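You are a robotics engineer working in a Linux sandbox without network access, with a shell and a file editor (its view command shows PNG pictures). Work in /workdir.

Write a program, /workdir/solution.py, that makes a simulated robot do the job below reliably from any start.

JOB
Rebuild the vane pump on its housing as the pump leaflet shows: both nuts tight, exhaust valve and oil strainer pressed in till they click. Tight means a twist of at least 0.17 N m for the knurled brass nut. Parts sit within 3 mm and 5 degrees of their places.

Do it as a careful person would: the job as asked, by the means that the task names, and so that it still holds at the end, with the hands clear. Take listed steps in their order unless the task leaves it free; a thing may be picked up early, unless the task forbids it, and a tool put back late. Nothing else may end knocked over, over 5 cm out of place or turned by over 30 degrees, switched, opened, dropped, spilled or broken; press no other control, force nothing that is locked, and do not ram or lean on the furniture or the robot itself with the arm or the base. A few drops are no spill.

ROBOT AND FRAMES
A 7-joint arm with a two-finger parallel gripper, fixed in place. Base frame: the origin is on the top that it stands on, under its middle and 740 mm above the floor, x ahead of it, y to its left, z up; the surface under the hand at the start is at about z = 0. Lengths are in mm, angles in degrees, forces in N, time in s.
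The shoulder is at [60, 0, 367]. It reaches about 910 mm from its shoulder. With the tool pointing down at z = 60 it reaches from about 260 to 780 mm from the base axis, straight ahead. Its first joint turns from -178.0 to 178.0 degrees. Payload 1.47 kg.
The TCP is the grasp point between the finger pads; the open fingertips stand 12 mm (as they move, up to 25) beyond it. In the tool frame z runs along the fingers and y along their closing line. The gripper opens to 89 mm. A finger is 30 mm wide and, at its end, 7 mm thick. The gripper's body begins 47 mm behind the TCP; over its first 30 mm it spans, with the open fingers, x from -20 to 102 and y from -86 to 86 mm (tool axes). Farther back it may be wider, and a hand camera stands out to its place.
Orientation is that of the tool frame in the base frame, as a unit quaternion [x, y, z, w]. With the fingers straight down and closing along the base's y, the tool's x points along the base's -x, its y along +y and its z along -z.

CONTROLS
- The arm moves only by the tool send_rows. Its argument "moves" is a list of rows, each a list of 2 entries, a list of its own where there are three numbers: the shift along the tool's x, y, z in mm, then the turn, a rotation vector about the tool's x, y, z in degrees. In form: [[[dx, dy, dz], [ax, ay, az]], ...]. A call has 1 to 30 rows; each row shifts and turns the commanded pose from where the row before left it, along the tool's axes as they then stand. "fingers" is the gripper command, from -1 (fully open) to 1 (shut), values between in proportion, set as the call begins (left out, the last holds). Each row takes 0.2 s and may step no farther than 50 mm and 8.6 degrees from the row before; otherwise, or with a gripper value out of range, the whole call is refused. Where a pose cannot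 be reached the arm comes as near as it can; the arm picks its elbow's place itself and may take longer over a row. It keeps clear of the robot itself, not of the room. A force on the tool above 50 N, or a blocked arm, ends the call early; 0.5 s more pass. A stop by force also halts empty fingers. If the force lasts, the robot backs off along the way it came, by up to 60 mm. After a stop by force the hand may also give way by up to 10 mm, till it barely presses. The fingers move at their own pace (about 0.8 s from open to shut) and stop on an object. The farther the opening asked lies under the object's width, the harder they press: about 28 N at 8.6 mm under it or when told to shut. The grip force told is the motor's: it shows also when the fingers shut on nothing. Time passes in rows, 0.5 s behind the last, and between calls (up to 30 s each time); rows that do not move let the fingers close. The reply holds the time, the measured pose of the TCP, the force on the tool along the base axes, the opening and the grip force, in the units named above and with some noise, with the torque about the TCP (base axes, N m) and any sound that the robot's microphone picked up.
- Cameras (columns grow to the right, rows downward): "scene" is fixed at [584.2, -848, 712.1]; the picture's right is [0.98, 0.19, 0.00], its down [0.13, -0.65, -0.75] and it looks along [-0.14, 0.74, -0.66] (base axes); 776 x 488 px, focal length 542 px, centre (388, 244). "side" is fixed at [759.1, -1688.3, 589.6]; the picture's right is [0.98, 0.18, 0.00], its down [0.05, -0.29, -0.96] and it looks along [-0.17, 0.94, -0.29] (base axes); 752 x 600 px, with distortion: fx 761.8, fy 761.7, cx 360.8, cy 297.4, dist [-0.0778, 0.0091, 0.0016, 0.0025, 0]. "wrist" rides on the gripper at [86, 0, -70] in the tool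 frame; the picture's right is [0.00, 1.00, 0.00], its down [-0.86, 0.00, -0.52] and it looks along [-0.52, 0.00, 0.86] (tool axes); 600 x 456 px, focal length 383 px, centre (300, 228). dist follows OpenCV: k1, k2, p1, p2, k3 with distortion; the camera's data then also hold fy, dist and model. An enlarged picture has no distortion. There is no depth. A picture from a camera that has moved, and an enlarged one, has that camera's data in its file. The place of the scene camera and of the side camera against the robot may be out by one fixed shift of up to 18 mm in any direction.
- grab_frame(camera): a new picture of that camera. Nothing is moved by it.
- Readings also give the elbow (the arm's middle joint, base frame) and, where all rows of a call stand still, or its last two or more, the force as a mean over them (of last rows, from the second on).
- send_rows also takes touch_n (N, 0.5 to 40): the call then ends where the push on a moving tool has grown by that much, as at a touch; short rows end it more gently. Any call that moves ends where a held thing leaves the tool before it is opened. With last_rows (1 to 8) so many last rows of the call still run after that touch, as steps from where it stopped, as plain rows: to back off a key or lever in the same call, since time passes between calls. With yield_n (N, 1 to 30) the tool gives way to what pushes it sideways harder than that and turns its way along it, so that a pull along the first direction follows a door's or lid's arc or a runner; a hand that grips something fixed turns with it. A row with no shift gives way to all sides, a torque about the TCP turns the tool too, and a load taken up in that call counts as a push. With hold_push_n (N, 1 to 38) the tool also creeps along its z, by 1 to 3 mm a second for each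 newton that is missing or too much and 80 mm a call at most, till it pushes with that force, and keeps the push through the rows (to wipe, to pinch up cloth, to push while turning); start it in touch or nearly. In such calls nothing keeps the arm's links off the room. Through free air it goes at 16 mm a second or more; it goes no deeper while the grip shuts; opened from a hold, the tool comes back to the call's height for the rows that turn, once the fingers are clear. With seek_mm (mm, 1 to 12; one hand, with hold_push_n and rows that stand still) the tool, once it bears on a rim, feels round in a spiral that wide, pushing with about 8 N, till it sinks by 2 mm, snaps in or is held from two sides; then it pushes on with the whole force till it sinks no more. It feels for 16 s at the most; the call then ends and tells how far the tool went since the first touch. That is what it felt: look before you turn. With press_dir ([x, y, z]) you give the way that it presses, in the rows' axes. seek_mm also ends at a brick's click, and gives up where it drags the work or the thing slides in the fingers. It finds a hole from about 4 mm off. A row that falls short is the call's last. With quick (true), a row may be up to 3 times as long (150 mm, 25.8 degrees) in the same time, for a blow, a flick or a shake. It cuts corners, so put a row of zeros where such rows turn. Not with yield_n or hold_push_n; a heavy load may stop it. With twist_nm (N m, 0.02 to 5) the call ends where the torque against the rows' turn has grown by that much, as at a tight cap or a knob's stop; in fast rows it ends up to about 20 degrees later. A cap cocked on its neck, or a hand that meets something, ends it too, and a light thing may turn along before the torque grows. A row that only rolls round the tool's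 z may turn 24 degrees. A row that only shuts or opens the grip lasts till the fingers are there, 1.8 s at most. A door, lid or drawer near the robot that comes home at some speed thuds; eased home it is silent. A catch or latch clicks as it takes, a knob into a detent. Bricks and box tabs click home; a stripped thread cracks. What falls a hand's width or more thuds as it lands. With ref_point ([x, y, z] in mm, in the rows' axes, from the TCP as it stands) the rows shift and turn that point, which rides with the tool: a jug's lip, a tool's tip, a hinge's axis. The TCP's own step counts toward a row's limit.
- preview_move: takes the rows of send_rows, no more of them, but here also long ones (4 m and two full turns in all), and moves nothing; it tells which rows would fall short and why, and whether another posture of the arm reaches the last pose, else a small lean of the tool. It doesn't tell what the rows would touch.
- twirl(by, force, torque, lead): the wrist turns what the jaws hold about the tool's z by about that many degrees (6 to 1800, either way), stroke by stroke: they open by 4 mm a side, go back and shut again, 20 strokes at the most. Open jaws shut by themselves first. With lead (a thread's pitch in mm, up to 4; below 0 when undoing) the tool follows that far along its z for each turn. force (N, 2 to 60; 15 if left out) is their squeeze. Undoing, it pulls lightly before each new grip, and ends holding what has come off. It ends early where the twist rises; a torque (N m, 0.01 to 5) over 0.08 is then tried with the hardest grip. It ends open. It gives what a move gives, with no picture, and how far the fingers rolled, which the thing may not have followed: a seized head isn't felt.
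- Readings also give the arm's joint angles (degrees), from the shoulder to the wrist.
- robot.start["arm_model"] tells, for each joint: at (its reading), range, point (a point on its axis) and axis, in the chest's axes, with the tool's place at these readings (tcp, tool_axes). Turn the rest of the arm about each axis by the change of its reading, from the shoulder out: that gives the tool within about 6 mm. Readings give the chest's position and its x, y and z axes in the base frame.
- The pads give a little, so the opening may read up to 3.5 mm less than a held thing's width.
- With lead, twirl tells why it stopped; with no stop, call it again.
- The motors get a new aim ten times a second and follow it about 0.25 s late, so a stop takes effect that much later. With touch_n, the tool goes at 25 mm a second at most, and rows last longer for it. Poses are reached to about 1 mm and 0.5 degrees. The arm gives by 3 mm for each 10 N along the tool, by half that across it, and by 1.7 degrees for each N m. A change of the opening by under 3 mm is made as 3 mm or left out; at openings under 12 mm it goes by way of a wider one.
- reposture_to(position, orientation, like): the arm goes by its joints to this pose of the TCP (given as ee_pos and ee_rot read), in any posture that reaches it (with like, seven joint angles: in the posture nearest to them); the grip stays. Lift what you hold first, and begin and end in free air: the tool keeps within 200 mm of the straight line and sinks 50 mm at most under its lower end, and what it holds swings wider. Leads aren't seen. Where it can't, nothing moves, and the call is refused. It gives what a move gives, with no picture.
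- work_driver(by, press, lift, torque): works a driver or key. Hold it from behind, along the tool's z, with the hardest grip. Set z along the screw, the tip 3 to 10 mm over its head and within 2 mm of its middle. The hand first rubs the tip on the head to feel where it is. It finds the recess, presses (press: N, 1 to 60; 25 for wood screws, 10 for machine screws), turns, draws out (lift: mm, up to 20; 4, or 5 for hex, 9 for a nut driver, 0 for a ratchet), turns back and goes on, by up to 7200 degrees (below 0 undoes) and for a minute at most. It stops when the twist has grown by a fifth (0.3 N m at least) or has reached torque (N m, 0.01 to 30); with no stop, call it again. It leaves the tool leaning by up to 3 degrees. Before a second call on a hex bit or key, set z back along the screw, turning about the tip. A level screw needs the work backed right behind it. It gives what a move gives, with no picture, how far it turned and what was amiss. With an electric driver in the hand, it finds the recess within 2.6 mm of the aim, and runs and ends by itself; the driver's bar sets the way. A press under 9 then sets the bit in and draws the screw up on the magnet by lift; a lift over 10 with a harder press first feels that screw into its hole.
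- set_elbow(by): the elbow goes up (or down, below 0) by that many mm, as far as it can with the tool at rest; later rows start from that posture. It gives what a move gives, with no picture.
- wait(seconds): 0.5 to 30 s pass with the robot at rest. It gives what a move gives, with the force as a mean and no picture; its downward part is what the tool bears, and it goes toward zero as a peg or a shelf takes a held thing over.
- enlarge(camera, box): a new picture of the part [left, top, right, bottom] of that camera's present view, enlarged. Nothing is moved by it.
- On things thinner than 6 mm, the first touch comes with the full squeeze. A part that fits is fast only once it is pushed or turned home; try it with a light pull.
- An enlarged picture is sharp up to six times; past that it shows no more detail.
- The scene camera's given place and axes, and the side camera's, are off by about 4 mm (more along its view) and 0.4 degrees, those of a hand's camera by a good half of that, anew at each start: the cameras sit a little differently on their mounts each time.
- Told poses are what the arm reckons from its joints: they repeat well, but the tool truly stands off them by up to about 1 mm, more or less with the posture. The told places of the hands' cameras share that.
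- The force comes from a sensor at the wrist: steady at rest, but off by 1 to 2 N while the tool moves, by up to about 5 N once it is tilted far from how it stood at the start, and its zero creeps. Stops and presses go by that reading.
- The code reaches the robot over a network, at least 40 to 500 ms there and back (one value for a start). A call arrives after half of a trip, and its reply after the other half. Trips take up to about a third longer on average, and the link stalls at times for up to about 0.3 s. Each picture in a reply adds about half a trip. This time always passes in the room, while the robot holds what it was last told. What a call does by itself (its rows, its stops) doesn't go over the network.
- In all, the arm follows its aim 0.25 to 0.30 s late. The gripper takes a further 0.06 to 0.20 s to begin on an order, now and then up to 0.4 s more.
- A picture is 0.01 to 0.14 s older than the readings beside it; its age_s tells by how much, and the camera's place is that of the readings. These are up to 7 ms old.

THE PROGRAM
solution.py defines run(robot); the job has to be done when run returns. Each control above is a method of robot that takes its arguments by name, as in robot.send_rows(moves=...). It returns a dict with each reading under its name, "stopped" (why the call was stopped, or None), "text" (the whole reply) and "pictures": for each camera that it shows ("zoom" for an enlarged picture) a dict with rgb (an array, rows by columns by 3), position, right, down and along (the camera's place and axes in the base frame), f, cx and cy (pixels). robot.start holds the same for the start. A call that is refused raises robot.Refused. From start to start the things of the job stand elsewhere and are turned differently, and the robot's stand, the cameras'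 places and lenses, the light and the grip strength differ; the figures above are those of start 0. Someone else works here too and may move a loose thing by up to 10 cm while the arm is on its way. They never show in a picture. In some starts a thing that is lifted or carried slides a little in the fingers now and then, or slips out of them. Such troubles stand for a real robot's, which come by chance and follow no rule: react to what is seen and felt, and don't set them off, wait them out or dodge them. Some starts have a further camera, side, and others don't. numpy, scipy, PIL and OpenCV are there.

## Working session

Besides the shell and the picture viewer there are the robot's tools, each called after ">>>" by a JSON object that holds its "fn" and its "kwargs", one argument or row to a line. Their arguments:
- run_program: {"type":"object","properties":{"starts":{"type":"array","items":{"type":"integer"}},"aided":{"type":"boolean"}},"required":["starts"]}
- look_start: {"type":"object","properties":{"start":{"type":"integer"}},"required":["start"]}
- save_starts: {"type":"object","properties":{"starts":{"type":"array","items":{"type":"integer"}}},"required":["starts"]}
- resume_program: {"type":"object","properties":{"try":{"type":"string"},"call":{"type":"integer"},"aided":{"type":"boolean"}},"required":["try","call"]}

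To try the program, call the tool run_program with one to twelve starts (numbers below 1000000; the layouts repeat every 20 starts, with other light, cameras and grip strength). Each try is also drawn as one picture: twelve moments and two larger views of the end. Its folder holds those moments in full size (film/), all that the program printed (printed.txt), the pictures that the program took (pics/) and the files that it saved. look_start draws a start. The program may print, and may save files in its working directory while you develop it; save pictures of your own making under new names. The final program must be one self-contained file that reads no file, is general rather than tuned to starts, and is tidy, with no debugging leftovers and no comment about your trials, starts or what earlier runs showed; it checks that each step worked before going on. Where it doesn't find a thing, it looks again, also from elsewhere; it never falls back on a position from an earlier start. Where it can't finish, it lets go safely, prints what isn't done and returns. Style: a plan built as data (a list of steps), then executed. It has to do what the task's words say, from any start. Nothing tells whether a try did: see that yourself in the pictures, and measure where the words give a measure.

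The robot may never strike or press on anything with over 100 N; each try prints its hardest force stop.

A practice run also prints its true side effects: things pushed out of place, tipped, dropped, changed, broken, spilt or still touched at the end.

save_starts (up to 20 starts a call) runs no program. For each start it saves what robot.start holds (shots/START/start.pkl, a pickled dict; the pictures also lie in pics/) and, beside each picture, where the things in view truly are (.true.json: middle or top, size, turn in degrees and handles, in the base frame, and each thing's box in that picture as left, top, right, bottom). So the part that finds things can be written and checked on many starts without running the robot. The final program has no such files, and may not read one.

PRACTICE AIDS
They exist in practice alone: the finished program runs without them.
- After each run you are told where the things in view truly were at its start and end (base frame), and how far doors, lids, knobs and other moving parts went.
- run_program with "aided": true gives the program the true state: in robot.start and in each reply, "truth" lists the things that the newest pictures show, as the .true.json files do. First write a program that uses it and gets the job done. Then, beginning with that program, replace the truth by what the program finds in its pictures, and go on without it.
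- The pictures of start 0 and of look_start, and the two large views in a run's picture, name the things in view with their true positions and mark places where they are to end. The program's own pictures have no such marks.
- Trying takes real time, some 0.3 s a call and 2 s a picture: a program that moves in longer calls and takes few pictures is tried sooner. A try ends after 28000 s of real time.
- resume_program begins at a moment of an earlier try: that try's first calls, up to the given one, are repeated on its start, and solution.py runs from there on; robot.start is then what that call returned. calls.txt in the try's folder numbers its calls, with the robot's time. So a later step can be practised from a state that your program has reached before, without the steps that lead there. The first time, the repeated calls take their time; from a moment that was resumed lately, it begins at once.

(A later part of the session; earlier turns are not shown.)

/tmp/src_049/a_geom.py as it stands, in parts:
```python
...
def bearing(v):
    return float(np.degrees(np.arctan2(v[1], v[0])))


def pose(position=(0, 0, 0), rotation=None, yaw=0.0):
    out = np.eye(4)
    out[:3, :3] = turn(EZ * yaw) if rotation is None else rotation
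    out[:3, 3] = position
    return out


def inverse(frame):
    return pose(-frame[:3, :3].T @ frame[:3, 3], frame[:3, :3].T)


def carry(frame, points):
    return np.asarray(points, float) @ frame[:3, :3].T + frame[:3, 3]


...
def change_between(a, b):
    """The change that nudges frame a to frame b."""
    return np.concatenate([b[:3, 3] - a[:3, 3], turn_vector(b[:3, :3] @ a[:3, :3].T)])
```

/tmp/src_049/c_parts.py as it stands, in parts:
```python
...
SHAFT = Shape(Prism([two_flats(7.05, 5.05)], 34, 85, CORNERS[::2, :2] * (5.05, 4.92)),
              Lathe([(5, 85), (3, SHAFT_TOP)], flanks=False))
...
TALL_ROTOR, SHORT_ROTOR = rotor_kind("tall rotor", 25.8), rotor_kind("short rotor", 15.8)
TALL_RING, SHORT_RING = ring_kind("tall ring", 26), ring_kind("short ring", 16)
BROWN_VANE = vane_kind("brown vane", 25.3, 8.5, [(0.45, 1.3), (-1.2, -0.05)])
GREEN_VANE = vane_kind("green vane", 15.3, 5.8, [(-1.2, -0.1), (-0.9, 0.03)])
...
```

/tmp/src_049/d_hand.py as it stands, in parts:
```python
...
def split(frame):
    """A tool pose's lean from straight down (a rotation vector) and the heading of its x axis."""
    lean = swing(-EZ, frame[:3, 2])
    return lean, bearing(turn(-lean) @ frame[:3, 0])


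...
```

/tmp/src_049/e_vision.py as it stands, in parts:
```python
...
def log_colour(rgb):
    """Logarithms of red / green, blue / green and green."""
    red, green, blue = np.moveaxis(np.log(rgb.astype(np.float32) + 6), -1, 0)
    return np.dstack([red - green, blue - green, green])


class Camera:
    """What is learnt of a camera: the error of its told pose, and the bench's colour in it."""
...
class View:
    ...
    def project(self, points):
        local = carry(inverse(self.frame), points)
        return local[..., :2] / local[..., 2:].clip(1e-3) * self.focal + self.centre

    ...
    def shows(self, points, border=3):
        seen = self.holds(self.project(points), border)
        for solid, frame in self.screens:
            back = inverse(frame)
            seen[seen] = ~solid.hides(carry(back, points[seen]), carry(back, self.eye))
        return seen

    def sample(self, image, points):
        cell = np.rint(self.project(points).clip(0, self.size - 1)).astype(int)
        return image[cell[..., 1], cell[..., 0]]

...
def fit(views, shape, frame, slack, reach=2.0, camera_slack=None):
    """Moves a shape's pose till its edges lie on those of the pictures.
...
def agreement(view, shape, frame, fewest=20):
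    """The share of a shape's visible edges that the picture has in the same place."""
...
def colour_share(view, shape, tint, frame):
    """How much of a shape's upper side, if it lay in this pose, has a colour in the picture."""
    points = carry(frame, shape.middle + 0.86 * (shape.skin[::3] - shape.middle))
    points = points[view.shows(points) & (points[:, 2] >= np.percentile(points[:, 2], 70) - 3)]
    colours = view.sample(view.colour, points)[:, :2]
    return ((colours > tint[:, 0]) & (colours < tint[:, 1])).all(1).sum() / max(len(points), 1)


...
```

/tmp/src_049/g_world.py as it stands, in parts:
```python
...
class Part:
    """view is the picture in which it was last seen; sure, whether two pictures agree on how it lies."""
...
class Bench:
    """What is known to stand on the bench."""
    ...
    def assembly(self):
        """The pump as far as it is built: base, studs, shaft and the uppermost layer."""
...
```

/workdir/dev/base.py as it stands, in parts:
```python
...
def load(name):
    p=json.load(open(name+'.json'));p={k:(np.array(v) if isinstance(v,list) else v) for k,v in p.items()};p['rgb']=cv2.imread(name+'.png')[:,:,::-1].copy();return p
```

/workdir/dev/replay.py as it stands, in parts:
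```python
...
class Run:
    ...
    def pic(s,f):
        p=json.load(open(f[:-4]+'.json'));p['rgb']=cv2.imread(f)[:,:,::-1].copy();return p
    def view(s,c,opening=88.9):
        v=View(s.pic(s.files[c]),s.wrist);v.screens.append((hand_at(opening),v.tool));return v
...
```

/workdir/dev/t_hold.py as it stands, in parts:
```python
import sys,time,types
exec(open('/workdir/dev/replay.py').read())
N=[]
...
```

View /workdir/v/m.png

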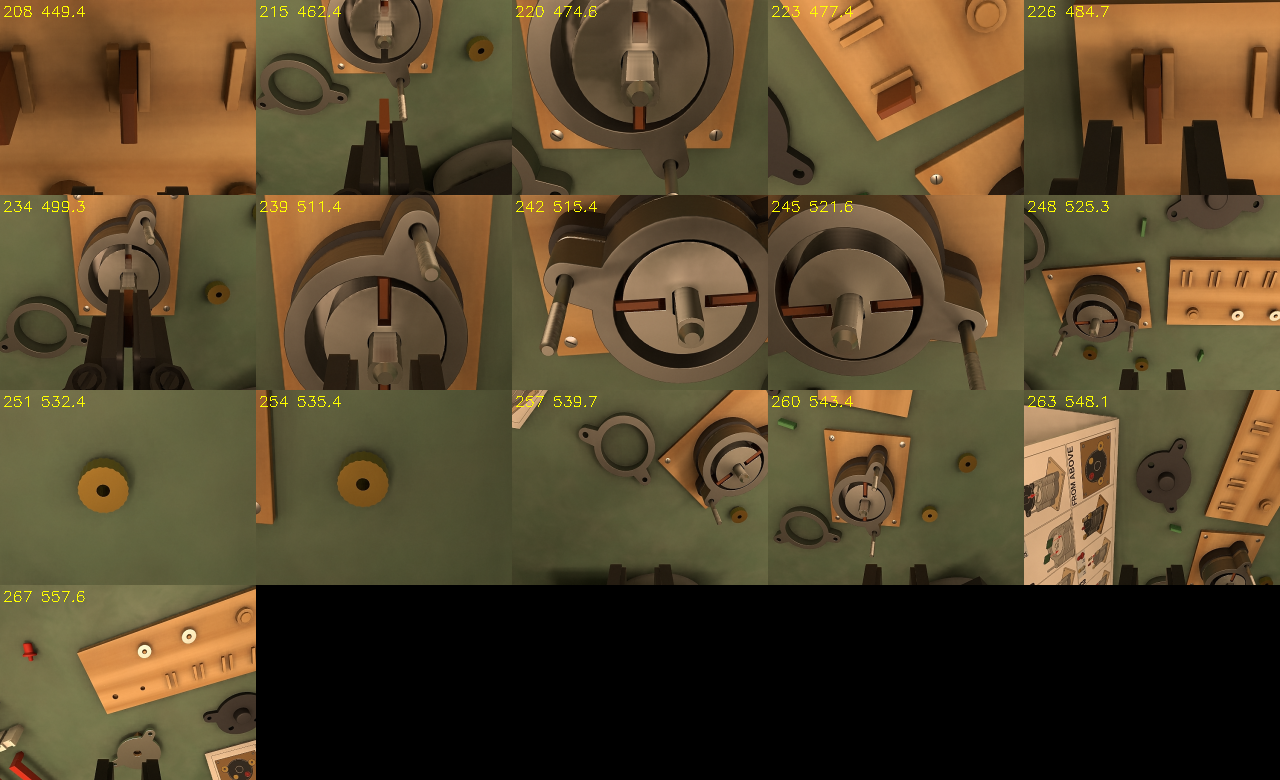

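```bash
cd /workdir; sed -n '/^def vane_kind/,/^[A-Z]/p' src/c_parts.py | head -14; sed -n '/    def assembly/,/    def [a-z_]*[^y](/p' src/g_world.py | head -14
cat > /tmp/t180.py <<'E'
exec(open('/workdir/dev/replay.py').read())
R=Run('049_start180');print('pump',R.pump[:3,3],bearing(R.pump[:3,0]))
bench=Bench(np.array([60,0,367.]));bench.pump=R.pump
bench.fitted=[Part(TALL_ROTOR,R.pump@pose((0,0,34))),Part(TALL_RING,R.pump@pose((0,0,34)))]
for c,x,op in ((220,-19.9,15),(220,19.9,15),(239,19.9,15),(239,-19.9,15),(242,19.9,15),(242,-19.9,15),(245,19.9,15),(245,-19.9,15)):
    v=R.view(c,op);A=bench.assembly();pump=fit([v],A,R.pump,(.7,.7,.3,0,0,.2),1.8);qa=agreement(v,A,pump)
    v.screens[1:]=[(A,pump),(SHAFT,pump)]
    k=BROWN_VANE;seat=pose((x,0,34));fr=fit([v],k.crown,pump@seat,(1,1,.2,0,0,2),1.5)
    e=change_between(seat,inverse(pump)@fr)
    col=v.sample(v.colour,carry(fr,np.array([[d,0,25.] for d in (-6,-3,0,3,6)])))
    print(c,x,'pump q %.2f'%qa,'err',e,'q %.2f'%agreement(v,k.crown,fr),'share %.2f'%colour_share(v,k.crown,k.tint,fr),'col',col.mean(0))
E
python3 /tmp/t180.py
```

```text
def vane_kind(name, height, depth, tint):
    grips = [Grip((0, 0, height - 3.5), 5, 2, depth, [EY], 4, ANYWHERE),
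             Grip((0, 0, height / 2), 5, 1, 4, [EY], 4, ANYWHERE, fitting=False)]
    edgewise = [(z, 20, EX) for z in (4, height / 2, height - 4)] + [(height / 2, height, EZ)]
    grips += [Grip((0, y, z), width, 1.5, 4, [way], 3, ANYWHERE + (12.5, -12.5), fitting=False)
              for y in (-2, 2) for z, width, way in edgewise]
    return Kind(name, Shape(Block(10, 2.5, height, 0.6)), grips, tint, (EZ, EY, EX), (EX, EY, EZ),
                crown=Shape(Prism([rectangle(9.7, 2.2, step=0.9)], height - 0.2, height)), rare=2)


SEAL = Kind("shaft seal", Shape(Lathe([(12.45, 0), (12.45, 5.7)], [(12.45, 0), (12.45, 5.7), (7.55, 5.7)])),
    def assembly(self):
        """The pump as far as it is built: base, studs, shaft and the uppermost layer."""
        body, base, *posts = HOUSING.solids
        top = self.stack_top()
        uppermost = [Placed(solid, inverse(self.pump) @ part.frame) for part in self.fitted
                     if part.skin[:, 2].max() > top - 2 and (part.kind.flat or part.kind.round) for solid in part.kind.shape.solids]
        if top > body.high:
            body = Prism([eared_outline()], body.low, top - 1)
            body.sharp_edges = join_edges([])
        return Shape(body, base, *posts, *uppermost)

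    def floor_at(self, points):
pump [359.48 -77.87   0.  ] -45.13036573762144
220 -19.9 pump q 0.72 err [-0.75 -0.05  0.01  0.    0.   -0.63] q 0.71 share 0.41 col [0.65 0.03 4.12]
220 19.9 pump q 0.72 err [-0.    0.36  0.    0.    0.    0.25] q 0.43 share 0.08 col [0.64 0.16 4.11]
239 19.9 pump q 0.72 err [ 0.66 -0.09 -0.01  0.    0.   -0.3 ] q 0.89 share 0.19 col [ 0.86 -0.05  4.01]
239 -19.9 pump q 0.72 err [ 0.   -0.12  0.    0.    0.    0.06] q 0.15 share 0.00 col [0.53 0.15 4.2 ]
242 19.9 pump q 0.68 err [ 0.82 -0.21  0.01  0.    0.    0.99] q 0.65 share 0.11 col [0.77 0.11 4.24]
242 -19.9 pump q 0.68 err [-0.66 -0.17  0.02  0.    0.   -0.37] q 0.92 share 0.17 col [0.8  0.06 4.08]
245 19.9 pump q 0.72 err [ 0.66  0.45 -0.03  0.    0.    0.17] q 0.94 share 0.06 col [0.78 0.06 4.09]
245 -19.9 pump q 0.72 err [-0.71  0.57 -0.    0.    0.   -0.53] q 0.93 share 0.11 col [ 0.83 -0.04  3.85]
```

```bash
cd /workdir; grep -n "self.colour\|\.bench = \|camera.bench" src/e_vision.py src/g_world.py | cut -c1-230; grep -n "GREEN_VANE =\|^STEEL\|^SEAL" -A1 src/c_parts.py | cut -c1-200
cat > /tmp/t_slots.py <<'E'
import os;os.environ['OMP_NUM_THREADS']=os.environ['OPENBLAS_NUM_THREADS']='1'
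exec(open('/workdir/dev/replay.py').read())
from multiprocessing import Pool
def one(name):
    try: R=Run(name)
    except Exception as e: return []
    out=[];bench=Bench(np.array([60,0,367.]));bench.pump=R.pump
    for c in R.calls[5:]:
        p=json.load(open(R.files[c][:-4]+'.json'))
        d=carry(R.pump,np.array([0,0,70.]))-p['position'];dist=np.linalg.norm(d)
        if dist>260 or np.linalg.norm(np.cross(d,p['along']))>0.6*dist: continue
        v=R.view(c,15)
        if not v.shows(carry(R.pump,np.array([[0,20,70.],[0,-20,70]]))).all(): continue
        for rot,ring,k,z,h in ((TALL_ROTOR,TALL_RING,BROWN_VANE,34,25.3),(SHORT_ROTOR,SHORT_RING,GREEN_VANE,66,15.3)):
            bench.fitted=[Part(rot,R.pump@pose((0,0,z))),Part(ring,R.pump@pose((0,0,z)))]
            del v.screens[1:]
            A=bench.assembly();pump=fit([v],A,R.pump,(.7,.7,.3,0,0,.2),1.8)
            if agreement(v,A,pump)<0.6: continue
            v.screens[1:]=[(A,pump),(SHAFT,pump)]
            for x in (-19.9,19.9):
                seat=pose((x,0,z));fr=fit([v],k.crown,pump@seat,(1,1,.2,0,0,2),1.5)
                top=carry(fr,np.array([[d,0,h] for d in (-7,-5,-3,0,3,5,7)]))
                if v.shows(top).mean()<0.8: continue
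                side=carry(pump@seat,np.array([[d*np.sign(x),y,h+.7] for d in (-8,-4,0,3) for y in (-6,6)]))
                out.append((name[-3:],c,z,x,agreement(v,k.crown,fr),colour_share(v,k.crown,k.tint,fr),np.median(v.sample(v.colour,top),0),np.median(v.sample(v.colour,side),0),
                  cv2.getRectSubPix(v.rgb,(110,110),tuple(map(float,v.project(top[3:4])[0]))) if hasattr(v,'project') else None))
    return out
if __name__=='__main__':
    names=[d.split('/')[-1] for d in sorted(glob.glob('/workdir/runs/04[59]_*'))]
    with Pool(os.cpu_count()) as P: res=sum(P.map(one,names),[])
    pickle.dump(res,open('/tmp/slots.pkl','wb'));print(len(res),len({r[0] for r in res}),res[0][-1] is None)
E
time timeout 560 python3 /tmp/t_slots.py
```

```text
src/e_vision.py:16:        self.bench = np.median(colours[greenish] if greenish.any() else colours, 0)[:2]
src/e_vision.py:31:        self.colour = log_colour(cv2.GaussianBlur(self.rgb, (0, 0), 1.0))
src/e_vision.py:32:        self.colour[..., :2] -= camera.bench
src/e_vision.py:78:        return ((self.colour[..., :2] > tint[:, 0]) & (self.colour[..., :2] < tint[:, 1])).all(2)
src/g_world.py:243:        self.robot, self.arm, self.bench = robot, arm, bench
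131:STEEL = [(-0.03, 0.42), (-0.1, 0.45)]
132-ANYWHERE = (0, 4, -4, 8, -8, 11, -11)
--
159:SEAL = Kind("shaft seal", Shape(Lathe([(12.45, 0), (12.45, 5.7)], [(12.45, 0), (12.45, 5.7), (7.55, 5.7)])),
160-            [Grip((0, 0, 4.5), 24.9, 1.5, 7.8, give=8.8)], [(0.42, 1.6), (-1.4, -0.08)], twins=[EX],
--
165:GREEN_VANE = vane_kind("green vane", 15.3, 5.8, [(-1.2, -0.1), (-0.9, 0.03)])
166-PLATE = Kind("middle plate", Shape(eared(6, arc((0, 0), 7.9), arc((0, 31), 3.5))),
219 24 False
real	1m25.211s
user	2m41.058s
sys	0m3.322s
```

```bash
cd /workdir; python3 - <<'E'
import pickle,numpy as np,cv2
R=pickle.load(open('/tmp/slots.pkl','rb'))
R=[r for r in R if r[4]>0.45]
R.sort(key=lambda r:(r[2],r[6][0]-r[7][0]))
ims=[]
for r in R:
    im=cv2.resize(r[8][:,:,::-1].copy(),(80,80),interpolation=cv2.INTER_AREA);im=np.vstack([im,np.zeros((26,80,3),np.uint8)])
    cv2.putText(im,'%s q%d s%d'%(r[0],r[4]*100,r[5]*100),(0,90),0,0.33,(0,255,255) if r[5]>0.3 else (80,80,255),1)
    cv2.putText(im,'%+.2f %+.2f'%tuple(r[6][:2]-r[7][:2]),(0,102),0,0.33,(255,255,255),1);ims.append(im)
print(len(ims))
while len(ims)%16: ims.append(ims[0]*0)
cv2.imwrite('v/m.png',np.vstack([np.hstack(ims[i:i+16]) for i in range(0,len(ims),16)]))
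E
```

```text
164
```

View /workdir/v/m.png

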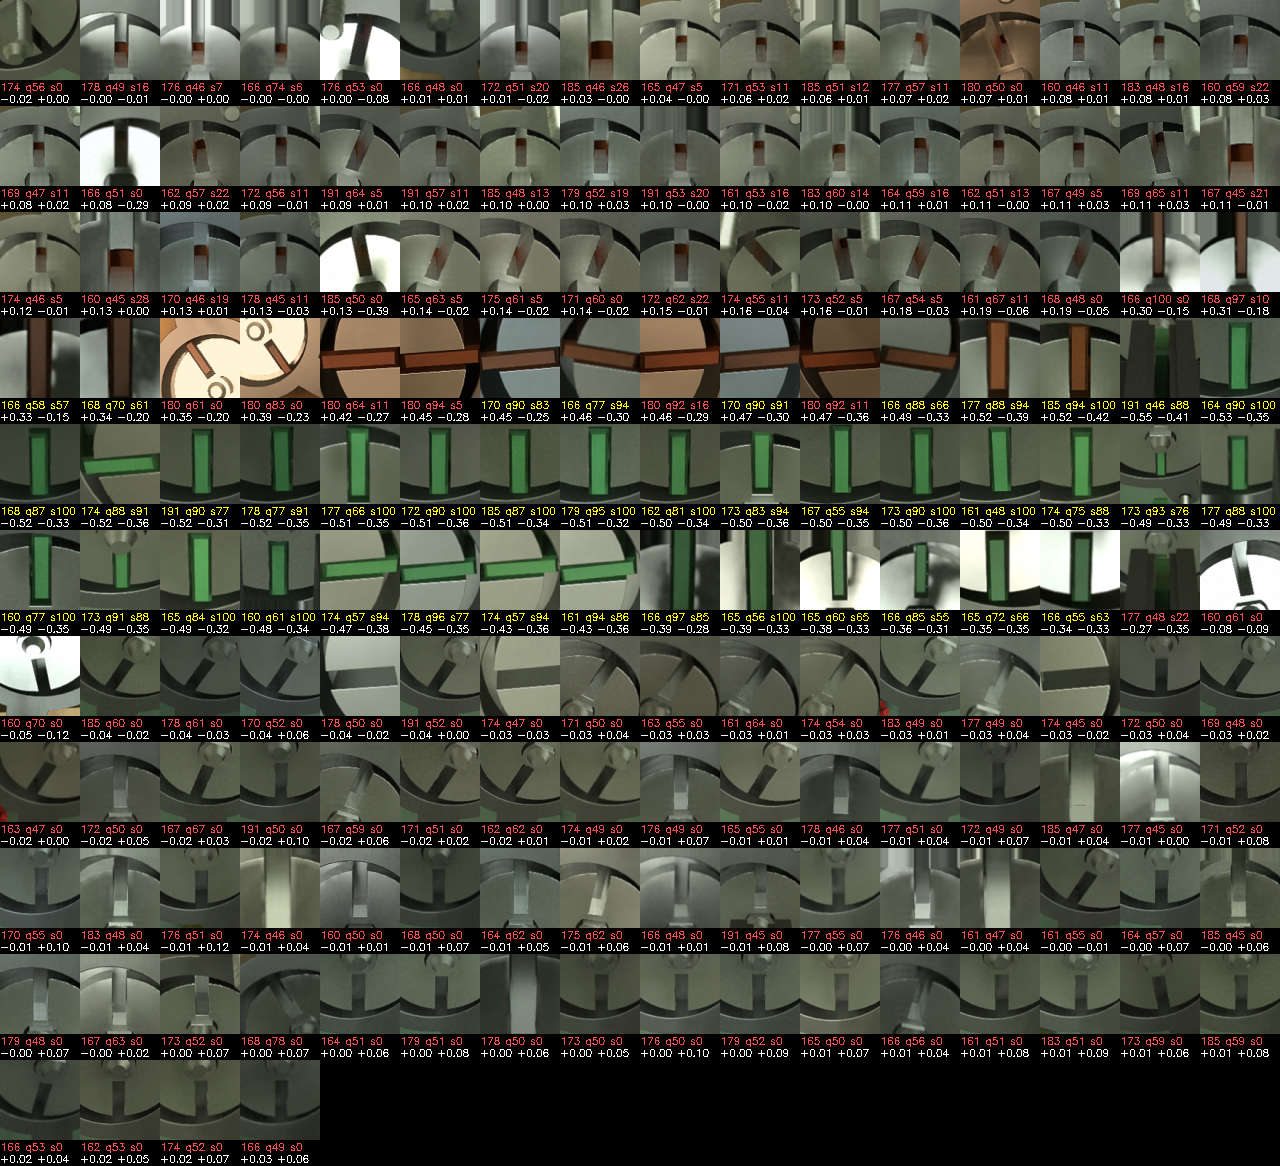

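```bash
cd /workdir; sed -n 3,17p src/e_vision.py; cat > /tmp/t_b.py <<'E'
exec(open('/workdir/dev/replay.py').read())
key=lambda f:int(f.split('/')[-1].split('_')[0])
for d in sorted(glob.glob('/workdir/runs/04[59]_*')):
    row=[]
    for cam in ('wrist','scene'):
        f=sorted(glob.glob(d+'/pics/*_%s.png'%cam),key=key)[0];p=Run.pic(None,f);row.append(Camera(p).bench)
    zs=sorted(glob.glob(d+'/pics/*_zoom.png'),key=key)[:12]
    c=np.vstack([log_colour(cv2.resize(cv2.imread(f)[:,:,::-1],(60,45),interpolation=cv2.INTER_AREA)).reshape(-1,3) for f in zs])[:,:2]
    H,x,y=np.histogram2d(*c.T,bins=np.arange(-1,1,.02));H=ndimage.gaussian_filter(H,1.5);i,j=np.unravel_index(H.argmax(),H.shape)
    mode=np.array([x[i],y[j]])+.01
    print(d[-3:],'wrist',row[0],'off',row[0]-mode,'scene',row[1],end=' | ' if int(d[-1])%2==0 else '\n')
E
python3 /tmp/t_b.py
```

```text
def log_colour(rgb):
    """Logarithms of red / green, blue / green and green."""
    red, green, blue = np.moveaxis(np.log(rgb.astype(np.float32) + 6), -1, 0)
    return np.dstack([red - green, blue - green, green])


class Camera:
    """What is learnt of a camera: the error of its told pose, and the bench's colour in it."""

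    def __init__(self, picture):
        self.error = np.zeros(6)
        colours = log_colour(cv2.blur(picture["rgb"], (5, 5)))[::4, ::4].reshape(-1, 3)
        greenish = (colours[:, :2] < -0.1).all(1) & (colours[:, 0] < np.percentile(colours[:, 0], 8) + 0.08)
        self.bench = np.median(colours[greenish] if greenish.any() else colours, 0)[:2]

160 wrist [-0.24 -0.21] off [-0.01  0.  ] scene [-0.25 -0.23] | 161 wrist [-0.22 -0.26] off [-0.01 -0.01] scene [-0.22 -0.28]
162 wrist [-0.19 -0.26] off [0.02 0.01] scene [-0.2 -0.3] | 163 wrist [-0.18 -0.29] off [-0.01 -0.  ] scene [-0.21 -0.27]
164 wrist [-0.27 -0.21] off [-0. -0.] scene [-0.25 -0.24] | 165 wrist [-0.2  -0.27] off [ 0.01 -0.  ] scene [-0.27 -0.25]
166 wrist [-0.23 -0.23] off [-0.  0.] scene [-0.28 -0.24] | 167 wrist [-0.23 -0.28] off [-0.02 -0.03] scene [-0.25 -0.27]
168 wrist [-0.26 -0.23] off [-0.01 -0.  ] scene [-0.26 -0.25] | 169 wrist [-0.24 -0.24] off [0.01 0.01] scene [-0.25 -0.26]
170 wrist [-0.27 -0.15] off [ 0.02 -0.  ] scene [-0.28 -0.18] | 171 wrist [-0.2  -0.26] off [-0.01 -0.01] scene [-0.24 -0.25]
172 wrist [-0.22 -0.22] off [0.01 0.01] scene [-0.22 -0.25] | 173 wrist [-0.22 -0.26] off [-0.01  0.01] scene [-0.26 -0.27]
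174 wrist [-0.21 -0.3 ] off [0.   0.01] scene [-0.16 -0.35] | 175 wrist [-0.18 -0.26] off [0.01 0.01] scene [-0.22 -0.27]
176 wrist [-0.23 -0.21] off [ 0. -0.] scene [-0.32 -0.2 ] | 177 wrist [-0.24 -0.24] off [-0.01 -0.01] scene [-0.24 -0.25]
178 wrist [-0.25 -0.24] off [-0.   -0.01] scene [-0.24 -0.26] | 179 wrist [-0.27 -0.22] off [-0.02 -0.01] scene [-0.29 -0.22]
180 wrist [-0.15 -0.64] off [-0.18 -0.23] scene [-0.27 -0.26] | 183 wrist [-0.25 -0.26] off [-0.   -0.01] scene [-0.22 -0.29]
185 wrist [-0.22 -0.29] off [ 0.01 -0.  ] scene [-0.26 -0.29]
191 wrist [-0.2  -0.22] off [0.03 0.01] scene [-0.23 -0.24]
```

```bash
cd /workdir && ls && grep -n "greenish" -n src/*.py && cat /tmp/t_b.py && cat /tmp/t180.py
```

```text
dev
pics
runs
shots
solution.py
src
start0
v
src/e_vision.py:15:        greenish = (colours[:, :2] < -0.1).all(1) & (colours[:, 0] < np.percentile(colours[:, 0], 8) + 0.08)
src/e_vision.py:16:        self.bench = np.median(colours[greenish] if greenish.any() else colours, 0)[:2]
exec(open('/workdir/dev/replay.py').read())
key=lambda f:int(f.split('/')[-1].split('_')[0])
for d in sorted(glob.glob('/workdir/runs/04[59]_*')):
    row=[]
    for cam in ('wrist','scene'):
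        f=sorted(glob.glob(d+'/pics/*_%s.png'%cam),key=key)[0];p=Run.pic(None,f);row.append(Camera(p).bench)
    zs=sorted(glob.glob(d+'/pics/*_zoom.png'),key=key)[:12]
    c=np.vstack([log_colour(cv2.resize(cv2.imread(f)[:,:,::-1],(60,45),interpolation=cv2.INTER_AREA)).reshape(-1,3) for f in zs])[:,:2]
    H,x,y=np.histogram2d(*c.T,bins=np.arange(-1,1,.02));H=ndimage.gaussian_filter(H,1.5);i,j=np.unravel_index(H.argmax(),H.shape)
    mode=np.array([x[i],y[j]])+.01
    print(d[-3:],'wrist',row[0],'off',row[0]-mode,'scene',row[1],end=' | ' if int(d[-1])%2==0 else '\n')
exec(open('/workdir/dev/replay.py').read())
R=Run('049_start180');print('pump',R.pump[:3,3],bearing(R.pump[:3,0]))
bench=Bench(np.array([60,0,367.]));bench.pump=R.pump
bench.fitted=[Part(TALL_ROTOR,R.pump@pose((0,0,34))),Part(TALL_RING,R.pump@pose((0,0,34)))]
for c,x,op in ((220,-19.9,15),(220,19.9,15),(239,19.9,15),(239,-19.9,15),(242,19.9,15),(242,-19.9,15),(245,19.9,15),(245,-19.9,15)):
    v=R.view(c,op);A=bench.assembly();pump=fit([v],A,R.pump,(.7,.7,.3,0,0,.2),1.8);qa=agreement(v,A,pump)
    v.screens[1:]=[(A,pump),(SHAFT,pump)]
    k=BROWN_VANE;seat=pose((x,0,34));fr=fit([v],k.crown,pump@seat,(1,1,.2,0,0,2),1.5)
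    e=change_between(seat,inverse(pump)@fr)
    col=v.sample(v.colour,carry(fr,np.array([[d,0,25.] for d in (-6,-3,0,3,6)])))
    print(c,x,'pump q %.2f'%qa,'err',e,'q %.2f'%agreement(v,k.crown,fr),'share %.2f'%colour_share(v,k.crown,k.tint,fr),'col',col.mean(0))
```

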